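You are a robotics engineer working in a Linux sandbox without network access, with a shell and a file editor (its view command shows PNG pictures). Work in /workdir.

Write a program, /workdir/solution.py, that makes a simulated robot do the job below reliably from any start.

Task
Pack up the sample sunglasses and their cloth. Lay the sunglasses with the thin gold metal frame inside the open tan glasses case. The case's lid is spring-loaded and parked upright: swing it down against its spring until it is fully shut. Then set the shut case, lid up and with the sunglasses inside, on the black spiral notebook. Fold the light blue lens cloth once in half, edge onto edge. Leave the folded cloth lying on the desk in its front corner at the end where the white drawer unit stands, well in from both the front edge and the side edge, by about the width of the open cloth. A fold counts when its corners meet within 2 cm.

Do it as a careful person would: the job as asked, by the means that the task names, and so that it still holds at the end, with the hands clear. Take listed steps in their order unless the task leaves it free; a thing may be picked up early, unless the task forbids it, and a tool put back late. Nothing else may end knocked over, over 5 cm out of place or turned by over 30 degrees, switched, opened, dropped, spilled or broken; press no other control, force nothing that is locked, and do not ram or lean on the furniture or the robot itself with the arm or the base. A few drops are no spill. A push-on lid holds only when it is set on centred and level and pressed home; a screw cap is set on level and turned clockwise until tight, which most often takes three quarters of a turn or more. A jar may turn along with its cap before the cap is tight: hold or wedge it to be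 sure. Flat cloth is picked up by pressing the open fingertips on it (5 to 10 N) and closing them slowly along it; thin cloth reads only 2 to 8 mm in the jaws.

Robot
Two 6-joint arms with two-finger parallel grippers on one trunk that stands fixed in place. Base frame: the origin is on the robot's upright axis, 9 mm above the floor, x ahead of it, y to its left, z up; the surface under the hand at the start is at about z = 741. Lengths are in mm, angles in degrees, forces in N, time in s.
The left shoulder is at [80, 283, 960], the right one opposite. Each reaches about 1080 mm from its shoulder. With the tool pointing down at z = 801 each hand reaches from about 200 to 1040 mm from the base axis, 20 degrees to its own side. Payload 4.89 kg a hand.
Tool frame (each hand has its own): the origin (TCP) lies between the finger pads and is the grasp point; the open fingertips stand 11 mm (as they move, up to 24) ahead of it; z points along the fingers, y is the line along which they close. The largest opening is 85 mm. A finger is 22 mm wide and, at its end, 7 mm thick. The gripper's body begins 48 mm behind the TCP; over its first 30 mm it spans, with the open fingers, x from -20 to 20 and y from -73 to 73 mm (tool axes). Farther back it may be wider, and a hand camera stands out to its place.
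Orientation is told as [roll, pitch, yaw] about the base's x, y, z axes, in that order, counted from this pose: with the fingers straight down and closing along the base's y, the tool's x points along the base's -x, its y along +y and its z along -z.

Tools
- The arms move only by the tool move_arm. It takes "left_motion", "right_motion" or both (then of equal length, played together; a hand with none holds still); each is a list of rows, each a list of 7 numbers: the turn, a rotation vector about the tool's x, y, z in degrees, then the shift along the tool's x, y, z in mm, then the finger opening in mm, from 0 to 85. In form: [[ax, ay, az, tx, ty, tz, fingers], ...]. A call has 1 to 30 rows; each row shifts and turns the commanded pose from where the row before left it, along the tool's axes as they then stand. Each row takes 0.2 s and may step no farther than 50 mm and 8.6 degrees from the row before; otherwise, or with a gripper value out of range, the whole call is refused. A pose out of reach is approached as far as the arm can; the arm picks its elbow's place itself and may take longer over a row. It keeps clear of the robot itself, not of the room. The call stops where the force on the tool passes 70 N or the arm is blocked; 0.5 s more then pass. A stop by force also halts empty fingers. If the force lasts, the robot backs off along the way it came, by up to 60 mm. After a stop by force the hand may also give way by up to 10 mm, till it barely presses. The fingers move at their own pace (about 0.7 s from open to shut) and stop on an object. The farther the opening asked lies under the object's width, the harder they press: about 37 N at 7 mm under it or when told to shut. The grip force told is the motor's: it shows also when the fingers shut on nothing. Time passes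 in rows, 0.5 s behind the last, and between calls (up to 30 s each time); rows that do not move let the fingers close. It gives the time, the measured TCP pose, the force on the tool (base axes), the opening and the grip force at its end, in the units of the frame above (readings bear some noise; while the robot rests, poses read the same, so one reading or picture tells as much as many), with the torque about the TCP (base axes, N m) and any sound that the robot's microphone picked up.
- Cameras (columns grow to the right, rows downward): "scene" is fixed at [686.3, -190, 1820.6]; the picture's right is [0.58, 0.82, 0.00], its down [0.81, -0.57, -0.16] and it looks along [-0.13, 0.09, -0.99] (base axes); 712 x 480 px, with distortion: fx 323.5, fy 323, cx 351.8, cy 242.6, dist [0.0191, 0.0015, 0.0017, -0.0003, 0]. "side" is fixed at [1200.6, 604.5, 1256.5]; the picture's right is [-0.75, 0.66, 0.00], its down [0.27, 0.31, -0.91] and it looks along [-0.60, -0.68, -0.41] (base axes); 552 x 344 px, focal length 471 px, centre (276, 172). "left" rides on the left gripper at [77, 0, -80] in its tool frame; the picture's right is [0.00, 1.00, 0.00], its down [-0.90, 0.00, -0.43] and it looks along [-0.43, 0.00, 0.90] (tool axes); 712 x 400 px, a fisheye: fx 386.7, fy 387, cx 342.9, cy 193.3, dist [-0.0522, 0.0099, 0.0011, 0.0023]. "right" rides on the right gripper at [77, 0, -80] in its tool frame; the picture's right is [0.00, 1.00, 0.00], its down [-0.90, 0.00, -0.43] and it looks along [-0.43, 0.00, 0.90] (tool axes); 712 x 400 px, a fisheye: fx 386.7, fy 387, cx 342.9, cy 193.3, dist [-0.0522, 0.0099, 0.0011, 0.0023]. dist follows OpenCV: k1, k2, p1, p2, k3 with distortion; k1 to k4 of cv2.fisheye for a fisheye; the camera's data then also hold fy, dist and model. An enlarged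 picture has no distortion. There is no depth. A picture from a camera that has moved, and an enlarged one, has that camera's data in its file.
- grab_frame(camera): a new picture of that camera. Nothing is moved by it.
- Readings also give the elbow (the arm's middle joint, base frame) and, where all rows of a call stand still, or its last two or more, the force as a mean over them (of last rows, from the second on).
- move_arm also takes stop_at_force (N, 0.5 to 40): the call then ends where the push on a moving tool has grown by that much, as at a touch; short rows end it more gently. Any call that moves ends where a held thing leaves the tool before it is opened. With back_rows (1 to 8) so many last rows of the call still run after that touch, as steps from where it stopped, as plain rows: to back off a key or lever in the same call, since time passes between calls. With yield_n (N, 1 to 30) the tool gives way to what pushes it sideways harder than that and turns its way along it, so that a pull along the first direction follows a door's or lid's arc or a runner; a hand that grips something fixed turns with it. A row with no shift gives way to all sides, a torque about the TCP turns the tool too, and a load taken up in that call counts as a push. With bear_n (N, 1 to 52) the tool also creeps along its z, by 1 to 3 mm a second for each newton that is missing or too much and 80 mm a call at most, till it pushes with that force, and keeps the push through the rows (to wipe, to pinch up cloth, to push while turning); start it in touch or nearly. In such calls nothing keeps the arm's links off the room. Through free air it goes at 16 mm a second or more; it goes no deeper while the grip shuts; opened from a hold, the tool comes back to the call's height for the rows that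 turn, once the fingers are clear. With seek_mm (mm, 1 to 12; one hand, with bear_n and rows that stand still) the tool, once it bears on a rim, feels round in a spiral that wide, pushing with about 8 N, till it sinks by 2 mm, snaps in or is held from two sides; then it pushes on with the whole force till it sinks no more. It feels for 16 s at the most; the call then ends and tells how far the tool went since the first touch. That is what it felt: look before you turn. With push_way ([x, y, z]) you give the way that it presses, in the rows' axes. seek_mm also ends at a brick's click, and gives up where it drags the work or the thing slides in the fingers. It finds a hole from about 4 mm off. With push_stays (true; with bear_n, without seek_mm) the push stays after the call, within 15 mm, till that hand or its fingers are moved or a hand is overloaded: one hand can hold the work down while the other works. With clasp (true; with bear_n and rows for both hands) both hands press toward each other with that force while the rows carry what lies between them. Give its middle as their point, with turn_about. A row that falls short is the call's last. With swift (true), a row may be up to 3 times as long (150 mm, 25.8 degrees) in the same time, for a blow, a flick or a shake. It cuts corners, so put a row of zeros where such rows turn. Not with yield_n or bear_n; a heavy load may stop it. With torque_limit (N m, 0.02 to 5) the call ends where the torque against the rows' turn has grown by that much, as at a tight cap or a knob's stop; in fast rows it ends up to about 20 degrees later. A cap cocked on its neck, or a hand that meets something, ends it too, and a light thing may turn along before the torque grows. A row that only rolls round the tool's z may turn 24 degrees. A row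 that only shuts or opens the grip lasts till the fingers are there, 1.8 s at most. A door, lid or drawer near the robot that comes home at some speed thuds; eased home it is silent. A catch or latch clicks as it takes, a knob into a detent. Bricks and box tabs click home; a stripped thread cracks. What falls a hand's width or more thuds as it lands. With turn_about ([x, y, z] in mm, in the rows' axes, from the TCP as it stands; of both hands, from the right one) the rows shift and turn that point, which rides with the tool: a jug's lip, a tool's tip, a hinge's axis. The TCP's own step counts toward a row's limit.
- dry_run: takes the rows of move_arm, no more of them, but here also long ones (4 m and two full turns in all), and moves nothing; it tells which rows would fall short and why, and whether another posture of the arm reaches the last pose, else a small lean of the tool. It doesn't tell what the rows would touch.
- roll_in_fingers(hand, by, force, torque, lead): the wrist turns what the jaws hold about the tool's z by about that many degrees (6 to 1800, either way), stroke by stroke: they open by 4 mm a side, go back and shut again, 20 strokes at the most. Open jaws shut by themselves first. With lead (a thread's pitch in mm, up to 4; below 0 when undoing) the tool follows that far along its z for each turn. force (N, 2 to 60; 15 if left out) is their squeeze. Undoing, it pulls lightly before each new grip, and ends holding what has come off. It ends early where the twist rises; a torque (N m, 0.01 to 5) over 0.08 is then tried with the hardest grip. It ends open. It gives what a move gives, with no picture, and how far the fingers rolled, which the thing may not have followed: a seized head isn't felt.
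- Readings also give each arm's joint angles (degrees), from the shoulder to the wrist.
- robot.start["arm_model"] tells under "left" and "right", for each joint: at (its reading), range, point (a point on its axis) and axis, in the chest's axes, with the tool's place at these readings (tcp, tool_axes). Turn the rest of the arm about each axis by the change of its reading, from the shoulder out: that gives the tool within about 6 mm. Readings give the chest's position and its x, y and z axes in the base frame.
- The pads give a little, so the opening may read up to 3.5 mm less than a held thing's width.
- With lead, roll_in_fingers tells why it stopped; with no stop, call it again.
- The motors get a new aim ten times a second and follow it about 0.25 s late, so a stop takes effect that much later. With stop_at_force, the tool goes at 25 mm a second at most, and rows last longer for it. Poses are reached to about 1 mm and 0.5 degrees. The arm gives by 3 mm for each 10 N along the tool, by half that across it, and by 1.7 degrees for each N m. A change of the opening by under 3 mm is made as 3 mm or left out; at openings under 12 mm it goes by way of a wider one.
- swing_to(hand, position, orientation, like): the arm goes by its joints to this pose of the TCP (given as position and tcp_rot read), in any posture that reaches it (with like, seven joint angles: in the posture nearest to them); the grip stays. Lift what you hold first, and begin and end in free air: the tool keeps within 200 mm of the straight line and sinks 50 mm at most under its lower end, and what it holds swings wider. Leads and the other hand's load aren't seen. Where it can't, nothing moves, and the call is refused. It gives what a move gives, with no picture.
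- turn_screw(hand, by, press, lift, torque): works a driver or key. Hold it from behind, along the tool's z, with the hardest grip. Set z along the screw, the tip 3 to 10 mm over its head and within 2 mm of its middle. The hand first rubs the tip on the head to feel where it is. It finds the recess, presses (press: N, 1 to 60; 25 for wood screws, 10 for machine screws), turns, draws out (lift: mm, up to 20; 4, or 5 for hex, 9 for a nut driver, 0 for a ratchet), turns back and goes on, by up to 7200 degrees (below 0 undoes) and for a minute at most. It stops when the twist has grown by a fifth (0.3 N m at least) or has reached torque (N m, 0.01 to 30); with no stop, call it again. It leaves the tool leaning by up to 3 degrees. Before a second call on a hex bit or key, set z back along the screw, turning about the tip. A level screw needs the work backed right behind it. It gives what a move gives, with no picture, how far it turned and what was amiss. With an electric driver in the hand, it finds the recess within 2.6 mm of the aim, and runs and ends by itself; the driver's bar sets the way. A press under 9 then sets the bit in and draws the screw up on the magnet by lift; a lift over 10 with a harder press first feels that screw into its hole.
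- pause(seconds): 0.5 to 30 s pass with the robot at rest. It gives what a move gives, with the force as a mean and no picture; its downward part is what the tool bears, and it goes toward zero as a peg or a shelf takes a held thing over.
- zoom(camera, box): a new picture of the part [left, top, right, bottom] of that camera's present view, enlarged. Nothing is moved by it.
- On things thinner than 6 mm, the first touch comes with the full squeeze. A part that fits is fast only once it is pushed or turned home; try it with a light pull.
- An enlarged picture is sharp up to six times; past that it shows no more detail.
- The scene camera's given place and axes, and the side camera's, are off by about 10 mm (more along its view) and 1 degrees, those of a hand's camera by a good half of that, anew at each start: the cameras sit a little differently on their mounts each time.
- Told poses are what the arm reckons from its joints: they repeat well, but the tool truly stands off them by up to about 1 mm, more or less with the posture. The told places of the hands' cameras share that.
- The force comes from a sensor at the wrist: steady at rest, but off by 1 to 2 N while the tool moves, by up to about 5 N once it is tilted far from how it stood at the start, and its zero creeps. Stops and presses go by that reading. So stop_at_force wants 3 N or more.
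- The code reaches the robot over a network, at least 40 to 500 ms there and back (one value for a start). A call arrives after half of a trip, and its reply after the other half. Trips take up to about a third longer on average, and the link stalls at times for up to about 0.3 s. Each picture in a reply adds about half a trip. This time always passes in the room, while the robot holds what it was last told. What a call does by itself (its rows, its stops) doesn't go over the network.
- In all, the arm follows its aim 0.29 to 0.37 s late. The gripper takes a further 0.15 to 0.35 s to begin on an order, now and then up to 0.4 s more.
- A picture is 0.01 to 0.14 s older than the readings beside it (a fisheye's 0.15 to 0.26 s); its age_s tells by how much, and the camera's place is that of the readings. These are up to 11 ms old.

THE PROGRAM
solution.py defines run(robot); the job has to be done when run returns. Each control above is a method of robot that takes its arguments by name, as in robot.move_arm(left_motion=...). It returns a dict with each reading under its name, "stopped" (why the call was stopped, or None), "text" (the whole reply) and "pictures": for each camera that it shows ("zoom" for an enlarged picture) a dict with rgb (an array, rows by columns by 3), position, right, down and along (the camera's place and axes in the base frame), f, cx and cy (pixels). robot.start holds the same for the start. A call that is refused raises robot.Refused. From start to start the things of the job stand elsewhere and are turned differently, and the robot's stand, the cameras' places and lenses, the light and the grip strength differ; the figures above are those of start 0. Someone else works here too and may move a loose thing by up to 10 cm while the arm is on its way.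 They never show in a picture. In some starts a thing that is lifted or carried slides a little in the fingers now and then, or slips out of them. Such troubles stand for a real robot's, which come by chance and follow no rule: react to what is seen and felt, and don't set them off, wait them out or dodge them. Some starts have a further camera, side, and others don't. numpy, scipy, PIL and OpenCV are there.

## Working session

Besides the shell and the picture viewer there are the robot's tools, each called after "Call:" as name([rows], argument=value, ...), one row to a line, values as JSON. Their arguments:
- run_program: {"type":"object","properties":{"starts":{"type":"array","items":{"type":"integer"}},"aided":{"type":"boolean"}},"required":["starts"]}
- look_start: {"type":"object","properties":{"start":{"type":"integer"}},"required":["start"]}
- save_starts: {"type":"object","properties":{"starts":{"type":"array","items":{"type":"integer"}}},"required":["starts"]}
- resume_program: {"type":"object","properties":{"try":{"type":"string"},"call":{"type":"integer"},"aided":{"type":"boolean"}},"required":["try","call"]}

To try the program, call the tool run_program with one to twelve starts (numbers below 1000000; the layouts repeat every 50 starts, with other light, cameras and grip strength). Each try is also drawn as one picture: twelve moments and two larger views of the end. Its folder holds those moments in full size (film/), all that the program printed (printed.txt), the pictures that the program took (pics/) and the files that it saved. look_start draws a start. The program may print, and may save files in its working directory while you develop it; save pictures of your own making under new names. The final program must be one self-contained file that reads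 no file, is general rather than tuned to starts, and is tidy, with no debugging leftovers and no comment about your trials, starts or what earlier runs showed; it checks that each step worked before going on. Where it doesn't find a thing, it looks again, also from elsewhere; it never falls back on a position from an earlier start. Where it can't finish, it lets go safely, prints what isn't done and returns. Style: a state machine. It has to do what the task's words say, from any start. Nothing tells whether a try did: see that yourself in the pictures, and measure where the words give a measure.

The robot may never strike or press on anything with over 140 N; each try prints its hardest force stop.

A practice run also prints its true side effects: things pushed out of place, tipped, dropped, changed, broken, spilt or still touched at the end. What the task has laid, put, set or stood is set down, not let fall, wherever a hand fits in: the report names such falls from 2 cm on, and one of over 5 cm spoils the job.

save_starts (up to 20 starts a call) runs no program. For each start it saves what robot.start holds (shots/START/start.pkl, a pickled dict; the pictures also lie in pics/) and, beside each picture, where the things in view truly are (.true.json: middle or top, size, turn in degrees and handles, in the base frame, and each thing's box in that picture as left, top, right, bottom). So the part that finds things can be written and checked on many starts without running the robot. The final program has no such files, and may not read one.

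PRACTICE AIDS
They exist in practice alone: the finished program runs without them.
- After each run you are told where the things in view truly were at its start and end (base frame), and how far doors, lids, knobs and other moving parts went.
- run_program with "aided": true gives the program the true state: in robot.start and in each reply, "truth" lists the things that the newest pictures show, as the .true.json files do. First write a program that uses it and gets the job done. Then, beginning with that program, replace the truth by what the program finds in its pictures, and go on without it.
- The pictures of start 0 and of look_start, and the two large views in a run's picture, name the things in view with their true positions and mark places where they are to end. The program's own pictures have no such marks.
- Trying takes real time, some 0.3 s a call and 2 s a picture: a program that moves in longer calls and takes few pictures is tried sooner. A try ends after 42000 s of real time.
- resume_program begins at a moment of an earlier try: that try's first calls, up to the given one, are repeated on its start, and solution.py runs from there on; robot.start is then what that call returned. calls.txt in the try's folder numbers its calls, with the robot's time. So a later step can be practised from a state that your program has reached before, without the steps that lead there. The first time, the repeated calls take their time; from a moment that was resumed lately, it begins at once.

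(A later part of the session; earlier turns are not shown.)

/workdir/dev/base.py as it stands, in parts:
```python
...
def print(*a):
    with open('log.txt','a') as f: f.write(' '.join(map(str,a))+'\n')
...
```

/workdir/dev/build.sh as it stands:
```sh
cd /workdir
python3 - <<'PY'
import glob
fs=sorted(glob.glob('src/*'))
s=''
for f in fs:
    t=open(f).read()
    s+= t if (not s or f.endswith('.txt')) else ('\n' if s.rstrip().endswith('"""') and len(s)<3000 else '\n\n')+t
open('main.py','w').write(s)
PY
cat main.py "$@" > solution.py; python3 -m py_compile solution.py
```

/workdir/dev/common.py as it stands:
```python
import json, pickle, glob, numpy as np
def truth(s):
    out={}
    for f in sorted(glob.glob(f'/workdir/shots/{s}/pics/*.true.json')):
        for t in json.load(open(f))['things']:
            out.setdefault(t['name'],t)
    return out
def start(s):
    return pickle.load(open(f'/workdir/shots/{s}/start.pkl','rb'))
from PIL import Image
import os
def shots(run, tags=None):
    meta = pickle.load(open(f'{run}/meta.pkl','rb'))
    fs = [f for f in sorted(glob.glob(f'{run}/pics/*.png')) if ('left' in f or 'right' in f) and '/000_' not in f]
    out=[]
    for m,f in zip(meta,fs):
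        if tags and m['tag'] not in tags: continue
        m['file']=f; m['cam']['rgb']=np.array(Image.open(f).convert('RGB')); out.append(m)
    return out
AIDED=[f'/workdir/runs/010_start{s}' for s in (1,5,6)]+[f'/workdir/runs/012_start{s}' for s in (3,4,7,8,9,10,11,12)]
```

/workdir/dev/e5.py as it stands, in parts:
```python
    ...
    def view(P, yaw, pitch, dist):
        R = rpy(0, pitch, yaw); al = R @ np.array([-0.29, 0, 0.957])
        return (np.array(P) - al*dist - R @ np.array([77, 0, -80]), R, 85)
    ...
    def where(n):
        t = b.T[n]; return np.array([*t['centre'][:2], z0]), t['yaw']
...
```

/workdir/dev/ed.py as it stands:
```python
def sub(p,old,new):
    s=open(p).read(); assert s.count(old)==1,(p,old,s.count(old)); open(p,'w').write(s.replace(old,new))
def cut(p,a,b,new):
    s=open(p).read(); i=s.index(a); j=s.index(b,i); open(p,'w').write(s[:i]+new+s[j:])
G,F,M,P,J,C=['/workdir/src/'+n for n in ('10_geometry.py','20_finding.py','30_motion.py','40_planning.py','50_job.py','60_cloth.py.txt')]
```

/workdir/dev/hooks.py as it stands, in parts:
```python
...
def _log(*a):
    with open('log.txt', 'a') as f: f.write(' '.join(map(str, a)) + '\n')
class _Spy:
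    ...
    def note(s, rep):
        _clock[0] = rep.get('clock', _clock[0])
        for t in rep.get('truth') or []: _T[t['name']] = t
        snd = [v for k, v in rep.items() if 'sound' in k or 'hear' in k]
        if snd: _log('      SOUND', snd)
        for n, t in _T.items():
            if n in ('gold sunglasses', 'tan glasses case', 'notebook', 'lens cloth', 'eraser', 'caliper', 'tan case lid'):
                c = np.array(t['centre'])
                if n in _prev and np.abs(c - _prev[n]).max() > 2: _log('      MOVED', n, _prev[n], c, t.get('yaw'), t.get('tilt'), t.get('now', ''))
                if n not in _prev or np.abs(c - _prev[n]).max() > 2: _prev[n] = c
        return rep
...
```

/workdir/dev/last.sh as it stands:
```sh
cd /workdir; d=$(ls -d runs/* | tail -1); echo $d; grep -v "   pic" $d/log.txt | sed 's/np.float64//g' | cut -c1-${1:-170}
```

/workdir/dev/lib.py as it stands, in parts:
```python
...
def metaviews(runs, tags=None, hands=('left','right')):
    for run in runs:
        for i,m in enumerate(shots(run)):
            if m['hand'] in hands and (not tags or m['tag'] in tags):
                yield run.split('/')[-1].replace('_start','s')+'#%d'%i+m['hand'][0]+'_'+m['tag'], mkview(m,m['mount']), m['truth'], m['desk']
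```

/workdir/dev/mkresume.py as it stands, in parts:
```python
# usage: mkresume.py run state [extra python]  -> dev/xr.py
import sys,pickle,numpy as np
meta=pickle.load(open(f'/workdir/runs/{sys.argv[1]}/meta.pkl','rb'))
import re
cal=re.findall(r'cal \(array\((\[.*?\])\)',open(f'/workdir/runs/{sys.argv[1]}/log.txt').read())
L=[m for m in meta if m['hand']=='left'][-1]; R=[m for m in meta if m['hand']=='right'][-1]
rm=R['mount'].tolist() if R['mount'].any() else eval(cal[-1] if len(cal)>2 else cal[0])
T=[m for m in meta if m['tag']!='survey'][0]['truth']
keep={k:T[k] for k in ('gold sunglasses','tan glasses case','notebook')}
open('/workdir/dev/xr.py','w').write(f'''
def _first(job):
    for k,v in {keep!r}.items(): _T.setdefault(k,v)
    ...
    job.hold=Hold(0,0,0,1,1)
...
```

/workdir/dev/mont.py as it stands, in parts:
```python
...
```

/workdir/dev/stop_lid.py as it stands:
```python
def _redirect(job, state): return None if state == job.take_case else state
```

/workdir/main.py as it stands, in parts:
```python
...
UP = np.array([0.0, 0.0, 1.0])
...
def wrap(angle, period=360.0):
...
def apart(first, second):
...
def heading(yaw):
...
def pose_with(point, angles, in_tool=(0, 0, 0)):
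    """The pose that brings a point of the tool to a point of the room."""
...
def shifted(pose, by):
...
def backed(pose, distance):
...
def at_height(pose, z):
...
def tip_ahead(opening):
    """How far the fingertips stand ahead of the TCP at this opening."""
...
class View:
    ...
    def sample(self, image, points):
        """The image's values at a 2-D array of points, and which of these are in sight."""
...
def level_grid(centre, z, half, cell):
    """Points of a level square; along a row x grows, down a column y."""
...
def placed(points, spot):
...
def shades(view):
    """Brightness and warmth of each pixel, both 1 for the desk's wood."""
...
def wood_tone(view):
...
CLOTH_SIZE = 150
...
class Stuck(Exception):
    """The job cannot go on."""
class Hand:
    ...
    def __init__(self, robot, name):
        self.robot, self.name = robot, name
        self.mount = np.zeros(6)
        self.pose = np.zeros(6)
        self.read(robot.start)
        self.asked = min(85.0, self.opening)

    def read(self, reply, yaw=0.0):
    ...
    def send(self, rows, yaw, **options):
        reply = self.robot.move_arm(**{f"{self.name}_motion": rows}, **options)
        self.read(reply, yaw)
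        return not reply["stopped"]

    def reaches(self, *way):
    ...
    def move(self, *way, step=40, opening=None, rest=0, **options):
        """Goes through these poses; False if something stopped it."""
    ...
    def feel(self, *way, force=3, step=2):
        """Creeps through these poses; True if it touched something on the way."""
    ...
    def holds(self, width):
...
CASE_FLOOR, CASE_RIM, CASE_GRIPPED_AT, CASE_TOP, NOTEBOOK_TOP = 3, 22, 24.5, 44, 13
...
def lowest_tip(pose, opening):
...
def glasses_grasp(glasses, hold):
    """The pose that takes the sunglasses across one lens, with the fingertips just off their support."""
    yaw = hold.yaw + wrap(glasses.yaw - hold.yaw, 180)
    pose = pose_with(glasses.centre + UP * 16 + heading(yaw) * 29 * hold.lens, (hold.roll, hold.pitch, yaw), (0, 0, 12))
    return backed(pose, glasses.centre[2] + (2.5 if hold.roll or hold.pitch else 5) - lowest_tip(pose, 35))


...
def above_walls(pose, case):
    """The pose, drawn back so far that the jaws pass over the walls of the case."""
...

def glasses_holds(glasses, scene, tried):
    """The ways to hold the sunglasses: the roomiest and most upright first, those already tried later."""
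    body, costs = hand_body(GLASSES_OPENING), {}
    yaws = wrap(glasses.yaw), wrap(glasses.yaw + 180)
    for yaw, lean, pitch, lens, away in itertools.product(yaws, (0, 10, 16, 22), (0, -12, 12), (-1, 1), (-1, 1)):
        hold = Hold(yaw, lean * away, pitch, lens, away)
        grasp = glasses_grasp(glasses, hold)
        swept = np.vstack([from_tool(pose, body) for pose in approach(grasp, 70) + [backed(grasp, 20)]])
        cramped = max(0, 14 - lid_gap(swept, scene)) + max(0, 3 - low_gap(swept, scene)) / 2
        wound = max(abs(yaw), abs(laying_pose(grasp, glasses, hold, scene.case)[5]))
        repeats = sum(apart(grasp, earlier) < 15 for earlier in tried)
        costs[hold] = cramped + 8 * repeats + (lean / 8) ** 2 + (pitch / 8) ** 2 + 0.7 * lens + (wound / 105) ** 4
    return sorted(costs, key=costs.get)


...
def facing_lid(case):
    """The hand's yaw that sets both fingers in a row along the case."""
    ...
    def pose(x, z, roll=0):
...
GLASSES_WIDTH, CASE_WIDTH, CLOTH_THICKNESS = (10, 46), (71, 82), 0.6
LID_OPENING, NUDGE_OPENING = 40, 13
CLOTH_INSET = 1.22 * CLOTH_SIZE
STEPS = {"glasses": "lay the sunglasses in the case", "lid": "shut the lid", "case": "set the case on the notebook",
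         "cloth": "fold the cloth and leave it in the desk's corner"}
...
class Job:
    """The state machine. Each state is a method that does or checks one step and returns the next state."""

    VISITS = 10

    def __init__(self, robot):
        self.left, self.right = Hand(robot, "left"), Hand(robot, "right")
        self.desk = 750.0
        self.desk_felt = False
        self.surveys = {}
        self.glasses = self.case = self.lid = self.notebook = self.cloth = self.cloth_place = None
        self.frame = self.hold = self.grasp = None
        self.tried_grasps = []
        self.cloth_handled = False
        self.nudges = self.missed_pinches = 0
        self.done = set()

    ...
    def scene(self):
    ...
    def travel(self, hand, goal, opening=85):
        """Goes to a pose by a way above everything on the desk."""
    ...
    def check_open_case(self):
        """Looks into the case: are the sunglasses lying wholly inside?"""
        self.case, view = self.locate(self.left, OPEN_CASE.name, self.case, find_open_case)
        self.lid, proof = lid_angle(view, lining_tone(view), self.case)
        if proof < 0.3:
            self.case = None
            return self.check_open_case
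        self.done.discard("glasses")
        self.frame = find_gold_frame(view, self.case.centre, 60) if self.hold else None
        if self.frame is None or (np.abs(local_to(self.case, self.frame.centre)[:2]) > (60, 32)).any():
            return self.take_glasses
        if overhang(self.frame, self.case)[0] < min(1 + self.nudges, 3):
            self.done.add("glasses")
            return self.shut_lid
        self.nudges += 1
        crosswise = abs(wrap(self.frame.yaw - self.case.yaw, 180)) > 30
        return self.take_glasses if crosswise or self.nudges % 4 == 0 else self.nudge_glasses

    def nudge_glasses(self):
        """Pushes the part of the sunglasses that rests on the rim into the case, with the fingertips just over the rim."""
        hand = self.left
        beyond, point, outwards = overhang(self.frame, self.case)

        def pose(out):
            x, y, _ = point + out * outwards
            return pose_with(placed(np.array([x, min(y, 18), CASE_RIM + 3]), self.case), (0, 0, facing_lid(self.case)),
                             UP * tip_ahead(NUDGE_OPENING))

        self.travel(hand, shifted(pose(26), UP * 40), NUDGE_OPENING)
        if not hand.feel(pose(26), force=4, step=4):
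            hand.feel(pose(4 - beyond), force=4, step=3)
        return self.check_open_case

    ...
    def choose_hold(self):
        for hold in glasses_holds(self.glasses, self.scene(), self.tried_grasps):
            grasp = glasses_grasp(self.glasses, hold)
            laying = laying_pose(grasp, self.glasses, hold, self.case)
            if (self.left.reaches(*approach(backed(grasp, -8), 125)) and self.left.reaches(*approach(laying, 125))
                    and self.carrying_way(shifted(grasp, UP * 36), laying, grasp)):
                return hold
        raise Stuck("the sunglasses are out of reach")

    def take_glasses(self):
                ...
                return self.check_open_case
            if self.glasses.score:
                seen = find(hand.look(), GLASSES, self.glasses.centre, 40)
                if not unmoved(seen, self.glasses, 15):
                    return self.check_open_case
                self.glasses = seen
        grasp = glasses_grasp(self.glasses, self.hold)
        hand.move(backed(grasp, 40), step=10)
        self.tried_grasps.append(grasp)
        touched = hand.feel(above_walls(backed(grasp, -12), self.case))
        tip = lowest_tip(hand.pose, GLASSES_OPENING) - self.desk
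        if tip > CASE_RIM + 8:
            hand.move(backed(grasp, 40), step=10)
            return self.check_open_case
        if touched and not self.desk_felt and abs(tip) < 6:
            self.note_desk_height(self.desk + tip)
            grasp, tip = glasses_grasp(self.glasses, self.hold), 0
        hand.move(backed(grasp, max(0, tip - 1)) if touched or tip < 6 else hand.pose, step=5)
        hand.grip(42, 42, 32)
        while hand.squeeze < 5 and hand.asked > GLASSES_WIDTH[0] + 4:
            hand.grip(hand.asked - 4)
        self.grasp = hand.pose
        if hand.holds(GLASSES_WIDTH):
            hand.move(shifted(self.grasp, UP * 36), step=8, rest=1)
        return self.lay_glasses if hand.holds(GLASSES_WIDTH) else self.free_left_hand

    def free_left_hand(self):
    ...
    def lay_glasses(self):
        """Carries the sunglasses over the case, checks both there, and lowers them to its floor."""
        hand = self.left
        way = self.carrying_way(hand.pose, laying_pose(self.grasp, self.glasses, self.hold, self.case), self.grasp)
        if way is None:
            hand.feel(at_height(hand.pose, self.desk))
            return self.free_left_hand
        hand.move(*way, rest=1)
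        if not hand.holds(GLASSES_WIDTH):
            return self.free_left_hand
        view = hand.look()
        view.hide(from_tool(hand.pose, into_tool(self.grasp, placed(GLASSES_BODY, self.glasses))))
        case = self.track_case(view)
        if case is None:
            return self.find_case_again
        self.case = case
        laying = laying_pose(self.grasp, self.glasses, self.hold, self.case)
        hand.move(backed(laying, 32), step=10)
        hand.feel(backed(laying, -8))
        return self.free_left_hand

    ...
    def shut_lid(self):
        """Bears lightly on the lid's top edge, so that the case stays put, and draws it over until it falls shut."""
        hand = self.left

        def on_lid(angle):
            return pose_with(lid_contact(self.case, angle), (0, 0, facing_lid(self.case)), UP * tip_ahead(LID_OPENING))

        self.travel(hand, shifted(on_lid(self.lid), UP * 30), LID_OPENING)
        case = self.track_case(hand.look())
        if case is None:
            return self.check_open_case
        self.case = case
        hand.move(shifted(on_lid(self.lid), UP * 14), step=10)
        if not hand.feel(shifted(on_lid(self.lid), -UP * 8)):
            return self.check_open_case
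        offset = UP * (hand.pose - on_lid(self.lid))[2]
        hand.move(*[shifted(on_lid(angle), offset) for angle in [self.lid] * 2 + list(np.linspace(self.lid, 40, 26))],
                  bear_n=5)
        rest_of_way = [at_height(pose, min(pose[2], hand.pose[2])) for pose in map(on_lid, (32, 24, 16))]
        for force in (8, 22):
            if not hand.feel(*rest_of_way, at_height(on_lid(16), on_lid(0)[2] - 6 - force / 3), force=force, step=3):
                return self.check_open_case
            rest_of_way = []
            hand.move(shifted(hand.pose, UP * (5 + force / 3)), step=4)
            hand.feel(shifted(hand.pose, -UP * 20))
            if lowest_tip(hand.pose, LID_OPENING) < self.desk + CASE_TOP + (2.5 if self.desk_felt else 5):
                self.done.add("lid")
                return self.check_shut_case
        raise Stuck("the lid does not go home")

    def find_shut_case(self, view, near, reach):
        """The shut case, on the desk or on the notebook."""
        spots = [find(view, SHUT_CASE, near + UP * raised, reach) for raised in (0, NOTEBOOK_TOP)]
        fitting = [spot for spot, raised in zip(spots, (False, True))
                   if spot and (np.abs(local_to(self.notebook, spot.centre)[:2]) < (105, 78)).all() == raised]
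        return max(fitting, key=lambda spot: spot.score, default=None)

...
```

View /workdir/dev/m.png

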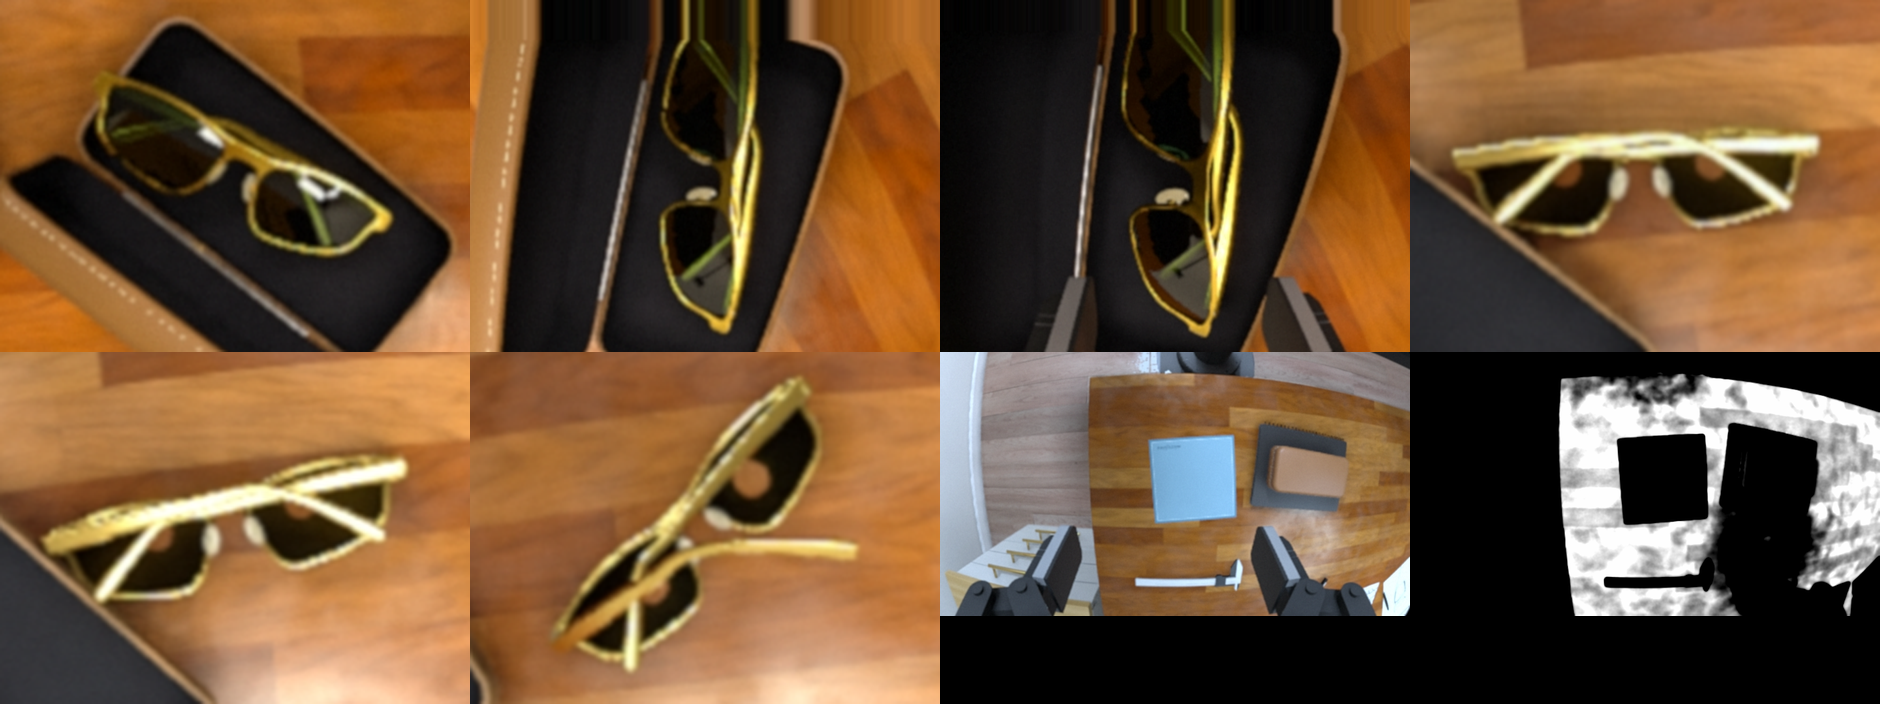

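```bash
cd /workdir/dev && python3 - <<'EOF'
from lib import *
c=list(metaviews(['/workdir/runs/024_start32'])); n,view,T,z=c[23]
near=np.array([486,-142,z]); reach=300
grid = level_grid(near, near[2] + 1, reach + CLOTH_SIZE / 2, 1.0)
layers = [np.log((view.soft[..., 2] + 5) / (view.soft[..., 0] + 5)), shades(view)[0], wood_tone(view)]
plan, seen = view.sample(np.dstack(layers).astype(np.float32), grid)
blueness, bright, wood = cv2.split(plan)
blueness[~seen | (bright < 0.35)] = -9
seeds = cv2.erode(np.where(bright > 0.55, blueness, -9), np.ones((25, 25)))
while seeds.max() > 0:
    seed = np.unravel_index(seeds.argmax(), seeds.shape); sv=seeds[seed]
    alike = cv2.morphologyEx((blueness > seeds[seed] - 0.2).astype(np.uint8), cv2.MORPH_CLOSE, np.ones((5, 5)))
    _, labels = cv2.connectedComponents(cv2.morphologyEx(alike, cv2.MORPH_OPEN, np.ones((5, 5))))
    patch = labels == labels[seed]
    seeds[patch] = -9
    around = cv2.dilate(patch.astype(np.uint8), np.ones((13, 13))).astype(bool) & ~patch
    print(grid[seed],sv,patch.sum()/150**2,np.mean(wood[around]>0))
print(wood[375,440:470], blueness[375,440:470])
EOF
```

```text
[477.   -99.   746.13] 0.5431858 0.9650666666666666 0.27862985685071573
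[ 269.   -197.    746.13] 0.25545454 0.2010222222222222 0.0
[261.   -49.   746.13] 0.25437504 0.0916 0.05375552282768778
[517.   -11.   746.13] 0.20602208 0.6674666666666667 0.0977297895902547
[ 623.   -517.    746.13] 0.16046551 0.1336 0.0
[ 735.   -361.    746.13] 0.14731771 0.23746666666666666 0.10705254284911492
[ 283.   -251.    746.13] 0.0059938165 3.5088444444444447 0.11789848619768477
[-1.   -1.   -1.   -1.   -1.   -1.   -1.   -1.   -1.   -1.   -1.   -1.   -1.   -0.64 -0.03  0.33  0.43  0.46  0.46  0.46  0.49  0.56  0.66  0.79  0.94  0.99  1.    1.    1.    1.  ] [ 0.55  0.54  0.53  0.52  0.51  0.5   0.51  0.49  0.43  0.32  0.15 -0.1  -0.33 -0.53 -0.69 -0.78 -0.81 -0.82 -0.82 -0.82 -0.82 -0.85 -0.88 -0.92 -0.96 -1.01 -1.05 -1.08 -1.1  -1.12]
```

```bash
cd /workdir && python3 - <<'EOF'
exec(open('dev/ed.py').read())
sub(F,"""        around = cv2.dilate(patch.astype(np.uint8), np.ones((13, 13))).astype(bool) & ~patch
        if 0.2 < patch.sum() / CLOTH_SIZE ** 2 < 1.15 and np.mean(wood[around] > 0) > 0.3:
""","""        around = np.abs(cv2.distanceTransform((~patch).astype(np.uint8), cv2.DIST_L2, 3) - 14) < 7
        if 0.2 < patch.sum() / CLOTH_SIZE ** 2 < 1.15 and np.mean(wood[around] > -0.3) > 0.35:
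""")
# grasp
sub(P,"""    return backed(pose, glasses.centre[2] + (2.5 if hold.roll or hold.pitch else 5) - lowest_tip(pose, 35))
""","""    clearance = 0.7 if not glasses.score else 2.5 if hold.roll or hold.pitch else 5
    return backed(pose, glasses.centre[2] + clearance - lowest_tip(pose, 35))
""")
sub(P,"repeats = sum(apart(grasp, earlier) < 15 for earlier in tried)","repeats = sum(end @ heading(yaw) * lens > 0 for end in tried_ends)")
sub(P,"def glasses_holds(glasses, scene, tried):","def glasses_holds(glasses, scene, tried_ends):")
sub(P,"those already tried later","an end already tried later")
sub(J,"self.tried_grasps = []","self.tried_ends = []")
sub(J,"self.scene(), self.tried_grasps)","self.scene(), self.tried_ends)")
sub(J,"self.tried_grasps.append(grasp)","self.tried_ends.append(heading(grasp[5]) * self.hold.lens)")
sub(J,"hand.move(backed(grasp, max(0, tip - 1)) if touched or tip < 6 else hand.pose, step=5)","hand.move(above_walls(backed(grasp, tip if touched else 0), self.case), step=5)")
sub(J,"        return self.lay_glasses if hand.holds(GLASSES_WIDTH) else self.free_left_hand\n","""        if not hand.holds(GLASSES_WIDTH):
            return self.free_left_hand
        self.tried_ends = []
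        return self.lay_glasses
""")
# nudge
sub(J,"""        def pose(out):
            x, y, _ = point + out * outwards
            return pose_with(placed(np.array([x, min(y, 18), CASE_RIM + 3]), self.case), (0, 0, facing_lid(self.case)),
                             UP * tip_ahead(NUDGE_OPENING))

        self.travel(hand, shifted(pose(26), UP * 40), NUDGE_OPENING)
        if not hand.feel(pose(26), force=4, step=4):
            hand.feel(pose(4 - beyond), force=4, step=3)
""","""        def pose(out, height):
            x, y, _ = point + out * outwards
            return pose_with(placed(np.array([x, min(y, 18), CASE_RIM + height]), self.case),
                             (0, 0, facing_lid(self.case)), UP * tip_ahead(NUDGE_OPENING))

        self.travel(hand, pose(26, 45), NUDGE_OPENING)
        hand.feel(pose(26, 2.5), pose(min(12, 26 - beyond), 2.5), pose(2 - beyond, 15), force=4, step=3)
""")
sub(J,"into the case, with the fingertips just over the rim.","into the case, rising so that it doesn't catch.")
sub(J,"""        crosswise = abs(wrap(self.frame.yaw - self.case.yaw, 180)) > 30
        return self.take_glasses if crosswise or self.nudges % 4 == 0 else self.nudge_glasses
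""","""        if self.nudges % 4 and abs(wrap(self.frame.yaw - self.case.yaw, 180)) < 30:
            return self.nudge_glasses
        self.tried_ends = self.tried_ends or [self.case.centre - self.frame.centre]
        return self.take_glasses
""")
sub(J,"VISITS = 10","VISITS = 14")
EOF
python3 dev/mkresume.py 024_start29 check_open_case && bash dev/build.sh dev/hooks.py dev/xr.py dev/stop_lid.py
for s in 29 1; do t=$(grep -A4 "RESULT drop" runs/024_start$s/log.txt | tail -1 | awk '{print $1}'); grep " $t s" runs/024_start$s/calls.txt; done; grep " 85.2 s" runs/015_start34/calls.txt
```

```text
38 84.4 s move_arm
38 82.9 s move_arm
36 85.2 s move_arm
```

```bash
cd /workdir && python3 - <<'EOF'
exec(open('dev/ed.py').read())
sub(J,"""        if self.nudges % 4 and abs(wrap(self.frame.yaw - self.case.yaw, 180)) < 30:
            return self.nudge_glasses
        self.tried_ends = self.tried_ends or [self.case.centre - self.frame.centre]
        return self.take_glasses
""","""        lengthwise = abs(wrap(self.frame.yaw - self.case.yaw, 180)) < 30
        return self.nudge_glasses if lengthwise and self.nudges % 4 else self.take_glasses
""")
sub(P,"        wound = max(","        cramped += max(0, 80 - apart(glasses.centre + heading(yaw) * 29 * lens, scene.case.centre)) / 5\n        wound = max(")
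EOF
bash dev/build.sh dev/hooks.py dev/xr.py dev/stop_lid.py
```

```text
(no output)
```

Call:
resume_program(try="024_start29", call=38, aided=true)

```text
start 29: the program ran to its end; ended at 151 s after 26 calls; force stops 0; side effects: none; picture: runs/025_start29/film.png
truly, at the start (base frame, mm): gold sunglasses middle [297.0, 285.0, 775.0], turned 97.0 degrees; tan case top [483.0, 315.0, 761.0], turned -125.0 degrees; tan case lid middle [533.0, 280.0, 817.0], turned to 100.0 degrees (shut 0.0, open 100.0); tan glasses case middle [483.0, 315.0, 769.0], turned -125.0 degrees; notebook middle [434.0, 114.0, 765.0], turned 102.0 degrees; lens cloth middle [490.0, -114.0, 759.0], its own corners [[404.0, -51.0, 759.0], [427.0, -200.0, 759.0], [575.0, -176.0, 759.0], [552.0, -28.0, 759.0]], 100% lying open; desk right corner top [490.0, -119.0, 758.0], turned -85.0 degrees; caliper slide middle [680.0, -34.0, 762.0], slid to 0.0 (shut 0.0, open 150.0); caliper middle [683.0, -101.0, 761.0], turned -85.0 degrees; eraser middle [674.0, 73.0, 765.0], turned -15.0 degrees; black felt pen middle [832.0, 582.0, 764.0], turned -44.0 degrees; black felt pen cap middle [717.0, 225.0, 765.0], turned -115.0 degrees; sunglasses sketch middle [810.0, 683.0, 759.0], its own corners [[634.0, 700.0, 759.0], [750.0, 517.0, 759.0], [986.0, 666.0, 759.0], [871.0, 849.0, 759.0]], 100% lying open
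truly, at the end (base frame, mm): gold sunglasses middle [493.0, 308.0, 777.0], turned 67.0 degrees; tan case top [494.0, 318.0, 761.0], turned -125.0 degrees; tan case lid middle [495.0, 318.0, 797.0], turned to 2.0 degrees (shut 0.0, open 100.0); tan glasses case middle [494.0, 318.0, 769.0], turned -125.0 degrees; notebook middle [434.0, 114.0, 765.0], turned 102.0 degrees; lens cloth middle [490.0, -114.0, 759.0], its own corners [[404.0, -51.0, 759.0], [427.0, -200.0, 759.0], [575.0, -176.0, 759.0], [552.0, -28.0, 759.0]], 100% lying open; desk right corner top [490.0, -119.0, 758.0], turned -85.0 degrees; black felt pen cap middle [717.0, 225.0, 765.0], turned -115.0 degrees; ruler roller middle [827.0, 339.0, 767.0], turned to 0.1 degrees (shut 0.0, open 360.0); eraser middle [674.0, 73.0, 765.0], turned -15.0 degrees; rolling ruler middle [844.0, 351.0, 769.0], turned -56.0 degrees; sports frame study sheet middle [895.0, 398.0, 759.0], its own corners [[743.0, 488.0, 759.0], [769.0, 273.0, 759.0], [1046.0, 307.0, 759.0], [1020.0, 522.0, 759.0]], 100% lying open; black felt pen middle [832.0, 582.0, 764.0], turned -44.0 degrees; caliper slide middle [680.0, -34.0, 762.0], slid to 0.0 (shut 0.0, open 150.0)
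truly, parts that move: tan case lid turns from 0 (shut) to 100 (open) degrees: 100 at the start, 2 to 100 on the way, 2 at the end; caliper slide slides from 0 (shut) to 150 (open) mm: 0 at the start, 0 to 0 on the way, 0 at the end; gold sunglasses inner arm turns from 0 (shut) to 86 (open) degrees: -0 at the start, -0 to -0 on the way, -0 at the end; gold sunglasses outer arm turns from 0 (shut) to 86 (open) degrees: 1.2 at the start, 1 to 5.1 on the way, 1 at the end; ruler roller turns from 0 (shut) to 360 (open) degrees: 0.1 at the start, 0.1 to 0.1 on the way, 0.1 at the end
```

```bash
cd /workdir && bash dev/last.sh | grep "runs\|STATE [nts]\|frame\|END\|STUCK"; python3 dev/mkresume.py 024_start1 check_open_case && bash dev/build.sh dev/hooks.py dev/xr.py dev/stop_lid.py
```

```text
runs/025_start29
   frame ('[474.  295.4 759.3] 67.8 score 0.00 err [ 0.8 -0.8 -0.2]', array([145.1,  42. ]), array([95. , 28.5])) (7, [764.0, 801.0])
STATE nudge_glasses desk 759.3 100 
   frame ('[487.1 312.1 759.3] 65.8 score 0.00 err [ 0.5 -1.  -0.2]', array([144.4,  41.4]), array([83.5, 27.5])) (7, [764.0, 800.0])
STATE nudge_glasses desk 759.3 100 
   frame ('[488.1 314.9 759.3] 64.7 score 0.00 err [ 1.8  0.6 -1.3]', array([142.9,  41.2]), array([79.7, 26.3])) (1, [766.0, 788.0])
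STATE shut_lid desk 759.3 100 
END 150.5 {'check_open_case': 3, 'nudge_glasses': 2, 'shut_lid': 1, 'check_shut_case': 1}
```

Call:
resume_program(try="024_start1", call=38, aided=true)

```text
start 1: the program ran to its end; ended at 170 s after 38 calls; force stops 0; side effects: none; picture: runs/026_start1/film.png
truly, at the start (base frame, mm): gold sunglasses middle [328.0, 470.0, 771.0], turned -69.0 degrees; tan case top [493.0, 446.0, 757.0], turned -128.0 degrees; tan case lid middle [541.0, 408.0, 813.0], turned to 100.0 degrees (shut 0.0, open 100.0); tan glasses case middle [493.0, 446.0, 766.0], turned -128.0 degrees; notebook middle [497.0, 147.0, 761.0], turned -68.0 degrees; lens cloth middle [521.0, -83.0, 755.0], its own corners [[434.0, -23.0, 755.0], [461.0, -171.0, 755.0], [609.0, -144.0, 755.0], [581.0, 4.0, 755.0]], 100% lying open; desk right corner top [522.0, -88.0, 755.0], turned -84.0 degrees; gold sunglasses inner arm middle [334.0, 486.0, 762.0], turned to -0.0 degrees (shut 0.0, open 86.0); gold sunglasses outer arm middle [345.0, 464.0, 758.0], turned to 1.2 degrees (shut 0.0, open 86.0); eraser middle [701.0, 108.0, 761.0], turned -14.0 degrees; caliper slide middle [710.0, 2.0, 758.0], slid to 0.0 (shut 0.0, open 150.0); caliper middle [715.0, -66.0, 757.0], turned -84.0 degrees
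truly, at the end (base frame, mm): gold sunglasses middle [507.0, 435.0, 762.0], turned 46.0 degrees; tan case top [501.0, 438.0, 757.0], turned -127.0 degrees; tan case lid middle [501.0, 438.0, 792.0], turned to -0.0 degrees (shut 0.0, open 100.0); tan glasses case middle [501.0, 438.0, 766.0], turned -127.0 degrees; notebook middle [497.0, 147.0, 761.0], turned -68.0 degrees; lens cloth middle [521.0, -83.0, 755.0], its own corners [[434.0, -23.0, 755.0], [461.0, -171.0, 755.0], [609.0, -144.0, 755.0], [581.0, 4.0, 755.0]], 100% lying open; desk right corner top [522.0, -88.0, 755.0], turned -84.0 degrees; gold sunglasses outer arm middle [522.0, 438.0, 779.0], turned to 1.3 degrees (shut 0.0, open 86.0); gold sunglasses inner arm middle [504.0, 421.0, 774.0], turned to -0.0 degrees (shut 0.0, open 86.0); black felt pen cap middle [740.0, 261.0, 762.0], turned -114.0 degrees; ruler roller middle [847.0, 378.0, 764.0], turned to 0.1 degrees (shut 0.0, open 360.0); rolling ruler middle [864.0, 390.0, 765.0], turned -54.0 degrees; black felt pen middle [845.0, 621.0, 760.0], turned -42.0 degrees; sports frame study sheet middle [913.0, 438.0, 755.0], its own corners [[759.0, 525.0, 756.0], [790.0, 311.0, 755.0], [1067.0, 352.0, 755.0], [1035.0, 566.0, 755.0]], 100% lying open; eraser middle [701.0, 108.0, 761.0], turned -14.0 degrees; sunglasses sketch middle [821.0, 721.0, 755.0], its own corners [[645.0, 733.0, 755.0], [765.0, 554.0, 755.0], [997.0, 709.0, 755.0], [877.0, 889.0, 755.0]], 100% lying open
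truly, parts that move: tan case lid turns from 0 (shut) to 100 (open) degrees: 100 at the start, -0 to 100 on the way, -0 at the end; gold sunglasses inner arm turns from 0 (shut) to 86 (open) degrees: -0 at the start, -0 to 0.1 on the way, -0 at the end; gold sunglasses outer arm turns from 0 (shut) to 86 (open) degrees: 1.2 at the start, 1.2 to 1.9 on the way, 1.3 at the end; caliper slide slides from 0 (shut) to 150 (open) mm: 0 at the start, 0 to 0 on the way, 0 at the end; ruler roller turns from 0 (shut) to 360 (open) degrees: 0.1 at the start, 0.1 to 0.1 on the way, 0.1 at the end
```

```bash
cd /workdir && bash dev/last.sh | grep "runs\|STATE [nts]\|frame\|END\|STUCK\|INHAND"
```

```text
runs/026_start1
   frame ('[450.6 515.7 755.9] 93.7 score 0.00 err [8.5 4.2 0.7]', array([129.6,  38.7]), array([ 80.5, 133.2])) (161, [745.0, 774.0])
STATE take_glasses desk 755.9 100 
   frame ('[447.9 523.7 755.9] 93.9 score 0.00 err [0.4 1.9 0.9]', array([139.2,  36.9]), array([ 82.5, 140.4])) (161, [745.0, 774.0])
      INHAND gold sunglasses [-28.4  -3.7  19.8] -4 165
      INHAND gold sunglasses [-28.4  -3.6  19.7] -4 165
      INHAND gold sunglasses [-28.3  -2.3  19.3] -3 155
   frame ('[500.  442.2 755.9] 49.2 score 0.00 err [ 1.5 -1.4  0.2]', array([139.5,  36.5]), array([70.3, 25.6])) (161, [747.0, 777.0])
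STATE shut_lid desk 755.9 100 
END 169.2 {'check_open_case': 2, 'take_glasses': 1, 'lay_glasses': 1, 'free_left_hand': 1, 'shut_lid': 1, 'check_shut_case': 1}
```

```bash
cd /workdir && grep -A32 "STATE shut_lid" runs/025_start29/log.txt | grep -v "pic" | cut -c1-170 | head -24; echo; python3 - <<'EOF'
import glob,re
for r in sorted(glob.glob('/workdir/runs/02[0-6]*')+glob.glob('/workdir/runs/015*')):
    L=open(r+'/log.txt').read()
    if 'STATE shut_lid' not in L: continue
    s=L[L.index('STATE shut_lid'):]; s=s[:s.index('STATE',10)] if 'STATE' in s[10:] else s
    d=float(s.split()[3]); out=[]
    for l in s.splitlines():
        if 'SOUND' in l: out.append(l.split("'")[1])
        m=re.match(r'\s+[\d.]+ l \[.*?, .*?, (.*?)\].*stop_at_force\': (\d+)',l)
        if m and float(m[1])-d<90: out.append('%s:%.1f'%(m[2],float(m[1])-21.6-d))
    print(r.split('/')[-1],' '.join(out),end=' | ')
EOF
```

```text
STATE shut_lid desk 759.3 100 
  122.4 l [542.6, 284.9, 908.2] [0.0, 0.2, -36.1] F [-0.4, 1.1, -0.2] open 39.6 0.1  
   fit 120 moved [-0.1 -0.4] 0.1 score 0.95
  124.5 l [542.1, 285.9, 890.9] [-0.2, -0.2, -36.0] F [-0.5, 1.5, 0.1] open 39.6 0.0  
  127.2 l [542.9, 285.4, 879.5] [-0.1, -0.3, -36.0] F [-0.4, 0.7, 0.1] open 39.6 0.0 {'stop_at_force': 3} stopped in row 9 (left hand): the force on the tool changed by a
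  133.8 l [485.1, 327.9, 866.9] [0.3, 0.3, -36.1] F [-0.5, 0.1, -1.0] open 39.6 0.1 {'bear_n': 5} 
      MOVED gold sunglasses [488. 313. 777.] [493. 309. 779.] 67.0 1 
      MOVED tan case lid [539. 287. 817.] [494. 319. 797.] None None 2.0
      MOVED tan glasses case [490. 323. 769.] [494. 319. 769.] -125.0 0 
  138.9 l [470.0, 337.5, 825.9] [0.1, -0.1, -36.1] F [0.7, 0.7, 0.8] open 39.6 0.3 {'stop_at_force': 8} stopped in row 21 (left hand): the force on the tool changed by as
  140.3 l [469.8, 337.7, 833.1] [0.1, -0.1, -36.1] F [-0.3, 1.3, -1.4] open 39.6 0.0  
  142.4 l [470.4, 337.8, 826.2] [0.1, -0.1, -36.1] F [-0.4, 0.8, 0.3] open 39.6 0.1 {'stop_at_force': 3} stopped in row 6 (left hand): the force on the tool changed by as
STATE check_shut_case desk 759.3 100 
  144.3 l [469.6, 337.6, 909.1] [0.1, -0.1, -36.1] F [-0.4, 1.1, -1.4] open 39.6 0.0  
  147.0 l [485.6, 114.0, 979.9] [-0.2, 17.1, 0.0] F [0.6, -0.1, -0.6] open 85.1 0.1  
   find shut case [491.9 306.2 772.3] 55.7 score 0.86 err [10.9  5.   0.7]
   find notebook [434.5 115.9 759.3] 12.1 score 0.93 err [-0.8 -1.8  0.1]
  150.5 l [540.1, 323.7, 981.0] [0.1, 17.0, 0.2] F [0.6, -0.3, -0.8] open 85.1 0.1  
   find shut case [496.1 318.5 759.3] 56.0 score 0.97 err [-1.6  1.4  1. ]
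   find shut case [495.3 313.  772.3] 58.9 score 0.69 err [3.4 3.9 3.9]
END 150.5 {'check_open_case': 3, 'nudge_glasses': 2, 'shut_lid': 1, 'check_shut_case': 1}

015_start13 8:41.9 click 3:41.9 | 015_start14 8:42.1 click 3:42.0 | 015_start20 8:41.8 click 3:42.1 | 015_start25 8:42.0 click 3:42.2 | 015_start26 8:42.2 click 3:42.0 | 015_start36 8:41.9 click 3:41.8 | 015_start8 8:42.1 click 3:42.1 | 020_start15 8:42.3 click 3:42.1 | 020_start16 8:42.4 click 3:42.2 | 020_start17 8:42.1 click 3:41.9 | 020_start18 8:42.2 click 3:42.3 | 020_start19 8:42.0 click 3:42.1 | 020_start21 8:42.4 click 3:42.3 | 020_start23 8:42.1 click 3:42.0 | 020_start24 8:42.2 click 3:42.1 | 020_start25 8:42.0 click 3:42.2 | 020_start27 8:41.8 click 3:41.8 | 020_start28 8:42.0 click 3:42.2 | 022_start22 8:41.8 click 3:42.1 | 024_start30 8:42.1 click, thud 3:42.2 | 024_start31 8:42.3 click 3:42.2 | 024_start32 8:42.1 click 3:42.1 | 024_start33 8:42.1 click 3:42.1 | 024_start35 8:42.0 click 3:42.0 | 024_start37 8:42.0 click 3:41.9 | 024_start38 8:42.0 click 3:42.1 | 024_start39 8:42.0 click 3:41.9 | 025_start29 8:45.0 3:45.3 | 026_start1 8:42.3 click 3:41.9 | 
```

```bash
cd /workdir && python3 - <<'EOF'
exec(open('dev/ed.py').read())
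sub(M,"""        self.pose = np.zeros(6)
""","""        self.heard_click = False
""")
sub(M,"""        self.read(reply, yaw)
        return not""","""        self.read(reply, yaw)
        self.heard_click |= "click" in reply["text"]
        return not""")
cut(J,"        offset = UP * (hand.pose - on_lid(self.lid))[2]","    def find_shut_case",'''        hand.heard_click = False
        offset = UP * (hand.pose - on_lid(self.lid))[2]
        arc = [shifted(on_lid(angle), offset) for angle in [self.lid] * 2 + list(np.linspace(self.lid, 40, 26))]
        hand.move(*arc, bear_n=5)
        rest_of_way = [at_height(pose, min(pose[2], hand.pose[2])) for pose in map(on_lid, (32, 24, 16))]
        touched = hand.feel(*rest_of_way, at_height(on_lid(16), on_lid(0)[2] - 9), force=8, step=3)
        return self.press_lid_home if touched else self.check_open_case

    def press_lid_home(self):
        """Presses on the lowered lid, harder each time, until its catch has taken."""
        hand = self.left
        for force in (0, 20, 35, 50):
            if force:
                hand.move(hand.pose, rest=8, bear_n=force)
            hand.move(shifted(hand.pose, UP * 8), step=4)
            hand.feel(shifted(hand.pose, -UP * 40))
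            gap = lowest_tip(hand.pose, LID_OPENING) - self.desk - LATCHED_TOP
            if gap > 9:
                break
            if hand.heard_click or (self.desk_felt and gap < 1):
                self.done.add("lid")
                return self.check_shut_case
        raise Stuck("the lid does not go home")

''')
sub(J,"LID_OPENING, NUDGE_OPENING = 40, 13\n","LID_OPENING, NUDGE_OPENING = 40, 13\nLATCHED_TOP = 42\n")
sub('dev/hooks.py',"if snd: _log('      SOUND', snd)","if snd: _log('      SOUND', snd, 'click' in rep['text'])")
EOF
python3 dev/mkresume.py 024_start29 check_open_case && bash dev/build.sh dev/hooks.py dev/xr.py dev/stop_lid.py; grep -n "STATE fold_cloth" -A14 runs/020_start28/log.txt | grep -v "   pic" | cut -c1-170 | sed -n 1,60p
```

```text
148:STATE fold_cloth desk 746.0 100 
149-  153.0 r [381.8, -233.2, 814.5] [0.1, -0.1, 95.9] F [-0.4, 0.5, 0.3] open 25.2 0.1  
151-   fit 81 moved [-0.6  0.4] 0.1 score 0.91
152-  154.4 r [381.1, -233.4, 780.4] [-0.2, 0.3, 96.4] F [-0.3, 0.5, -0.2] open 25.2 0.0  
153-  156.4 r [381.7, -233.2, 770.6] [0.0, -0.2, 96.3] F [0.7, 0.0, 1.3] open 25.2 0.1 {'stop_at_force': 3} stopped in row 7 (right hand): the force on the tool changed b
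154-  167.4 r [381.5, -233.0, 770.6] [0.0, 0.0, 96.3] F [-0.1, -0.2, 6.2] open 2.0 3.9 {'bear_n': 7} 
155-      MOVED lens cloth [ 450. -227.  746.] [ 439. -228.  747.] None None 
156-  168.2 r [381.3, -234.2, 772.7] [0.1, 0.0, 96.3] F [-0.1, 0.3, -0.2] open 2.0 4.3  
157-  170.1 r [381.3, -234.3, 772.9] [0.1, 0.0, 96.3] F [0.4, 0.2, 0.1] open 13.9 0.2  
158-  172.0 r [380.9, -234.2, 813.7] [0.1, 0.0, 96.3] F [0.0, -0.1, -0.7] open 13.9 0.0  
159-STATE check_cloth desk 746.0 100 
160-  173.5 r [380.2, -234.3, 896.2] [0.1, 0.0, 96.3] F [-0.3, 0.1, 0.3] open 13.9 0.0  
161-  177.4 r [501.9, -226.2, 966.9] [0.1, 17.0, 0.0] F [0.0, 0.0, -0.2] open 85.3 0.0  
--
164:STATE fold_cloth desk 746.0 100 
165-  182.1 r [371.0, -235.8, 813.7] [-0.2, 0.0, 96.7] F [-0.2, -0.2, 0.5] open 24.9 0.0  
167-   fit 81 moved [0.3 1. ] -0.2 score 0.75
168-  183.5 r [370.7, -234.9, 780.9] [-0.1, 0.0, 96.7] F [-0.3, -0.4, 1.4] open 24.9 0.0  
169-  185.6 r [372.3, -235.5, 770.5] [0.0, 0.0, 96.6] F [-0.9, -0.3, 0.4] open 24.9 0.5 {'stop_at_force': 3} stopped in row 8 (right hand): the force on the tool changed 
170-  189.3 r [371.6, -235.8, 771.0] [0.2, 0.3, 96.3] F [-0.6, 0.1, 1.4] open 1.7 23.8 {'bear_n': 7} 
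171-      MOVED lens cloth [ 439. -228.  747.] [ 428. -230.  747.] None None 
172-  190.2 r [372.0, -234.5, 771.3] [0.1, -0.3, 96.3] F [-0.3, -0.4, 0.1] open 1.7 23.3  
173-  191.9 r [344.8, -237.9, 775.6] [0.0, 0.2, 96.8] F [0.3, 0.2, -0.4] open 1.7 23.8  
174-      MOVED lens cloth [ 428. -230.  747.] [ 401. -232.  748.] None None 
175-  197.0 r [477.1, -223.1, 774.8] [44.7, -0.3, 96.7] F [0.0, 0.4, 0.5] open 1.7 23.7  
176-      MOVED lens cloth [ 401. -232.  748.] [ 438. -228.  751.] None None 
177-  198.9 r [477.1, -223.1, 774.8] [44.7, -0.3, 96.7] F [-0.1, 0.2, 0.5] open 13.6 0.0  
178-  200.6 r [504.2, -220.0, 803.4] [44.7, -0.3, 96.7] F [0.2, 1.0, 0.1] open 13.6 0.1  
--
185:STATE fold_cloth desk 746.0 100 
186-  211.1 r [477.2, -223.5, 813.9] [-0.1, 0.1, 96.8] F [0.0, 0.0, 0.2] open 25.2 0.0  
187-  212.4 r [476.5, -223.8, 781.0] [0.0, 0.0, 97.3] F [0.1, 0.4, 0.1] open 25.2 0.0  
188-  214.6 r [476.7, -223.8, 770.8] [0.0, 0.0, 97.3] F [0.4, 0.4, 0.6] open 25.2 0.0 {'stop_at_force': 3} stopped in row 8 (right hand): the force on the tool changed by
189-  217.7 r [476.8, -223.6, 770.9] [-0.3, 0.0, 97.3] F [-0.1, -0.4, 3.2] open 0.9 23.8 {'bear_n': 7} 
190-      MOVED lens cloth [ 440. -228.  748.] [ 453. -227.  748.] None None 
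191-  218.6 r [476.2, -224.9, 772.5] [0.2, 0.1, 96.7] F [-0.1, -0.1, -0.2] open 0.9 23.9  
192-  225.3 r [412.4, -233.0, 938.7] [0.1, -0.5, 97.2] F [0.7, -0.4, -0.5] open 0.9 23.5  
193-      MOVED lens cloth [ 453. -227.  748.] [ 411. -231.  854.] None None 
194-  231.9 r [494.7, -222.8, 892.4] [0.1, -0.5, 97.3] F [0.0, 0.3, 0.2] open 0.9 23.6  
195-      MOVED lens cloth [ 411. -231.  854.] [ 485. -222.  811.] None None 
196-  238.7 r [368.0, -237.8, 773.8] [0.1, -0.5, 97.2] F [0.1, -0.5, 0.0] open 0.9 23.4  
197-      MOVED lens cloth [ 485. -222.  811.] [ 422. -230.  749.] None None 
198-  240.1 r [345.9, -241.3, 774.0] [0.1, -0.5, 97.2] F [0.1, 0.1, 0.1] open 0.9 23.6  
199-      MOVED lens cloth [ 422. -230.  749.] [ 399. -233.  749.] None None 
--
209:STATE fold_cloth desk 746.0 100 
210-  259.6 r [471.9, -223.7, 813.8] [-0.1, 0.0, 99.4] F [0.2, -0.1, 0.9] open 24.9 0.0  
211-  260.9 r [470.8, -223.9, 781.0] [0.0, 0.0, 99.9] F [0.0, 0.2, 0.9] open 24.9 0.0  
212-  263.1 r [472.0, -223.7, 770.8] [0.0, 0.0, 99.9] F [-0.3, -0.1, 0.7] open 24.9 0.3 {'stop_at_force': 3} stopped in row 8 (right hand): the force on the tool changed 
213-  266.2 r [472.5, -223.4, 770.6] [0.2, 0.0, 99.5] F [-0.9, 0.3, 8.8] open 0.0 17.8 {'bear_n': 7} 
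214-      MOVED lens cloth [ 437. -230.  751.] [ 450. -227.  750.] None None 
215-  267.1 r [470.9, -224.0, 771.8] [-0.3, -0.1, 100.0] F [0.6, 0.3, 0.1] open 0.0 18.6  
216-  269.0 r [470.8, -224.0, 771.9] [-0.3, -0.1, 99.9] F [0.7, 0.1, -0.1] open 13.9 0.1  
217-      MOVED lens cloth [ 450. -227.  750.] [ 442. -229.  749.] None None 
218-  270.7 r [470.5, -224.0, 811.8] [-0.4, -0.1, 99.9] F [0.0, 0.1, -0.8] open 13.9 0.1  
219-STATE check_cloth desk 746.0 100 
220-  272.2 r [469.9, -224.2, 895.9] [-0.4, -0.1, 99.9] F [-0.1, -0.2, -0.9] open 13.9 0.0  
221-  276.3 r [490.9, -229.0, 967.3] [-0.3, 17.2, -0.3] F [-0.2, 0.5, -0.2] open 85.3 0.0  
223-   cloth (array([ 446.1, -228.2,  746. ]), np.float64(8.9), array([ 79.2, 151.5]), np.float64(0.84)) TRUE gaps [  8. -25.   0.] [6. 9. 0.] top 15
224:STATE fold_cloth desk 746.0 100 
```

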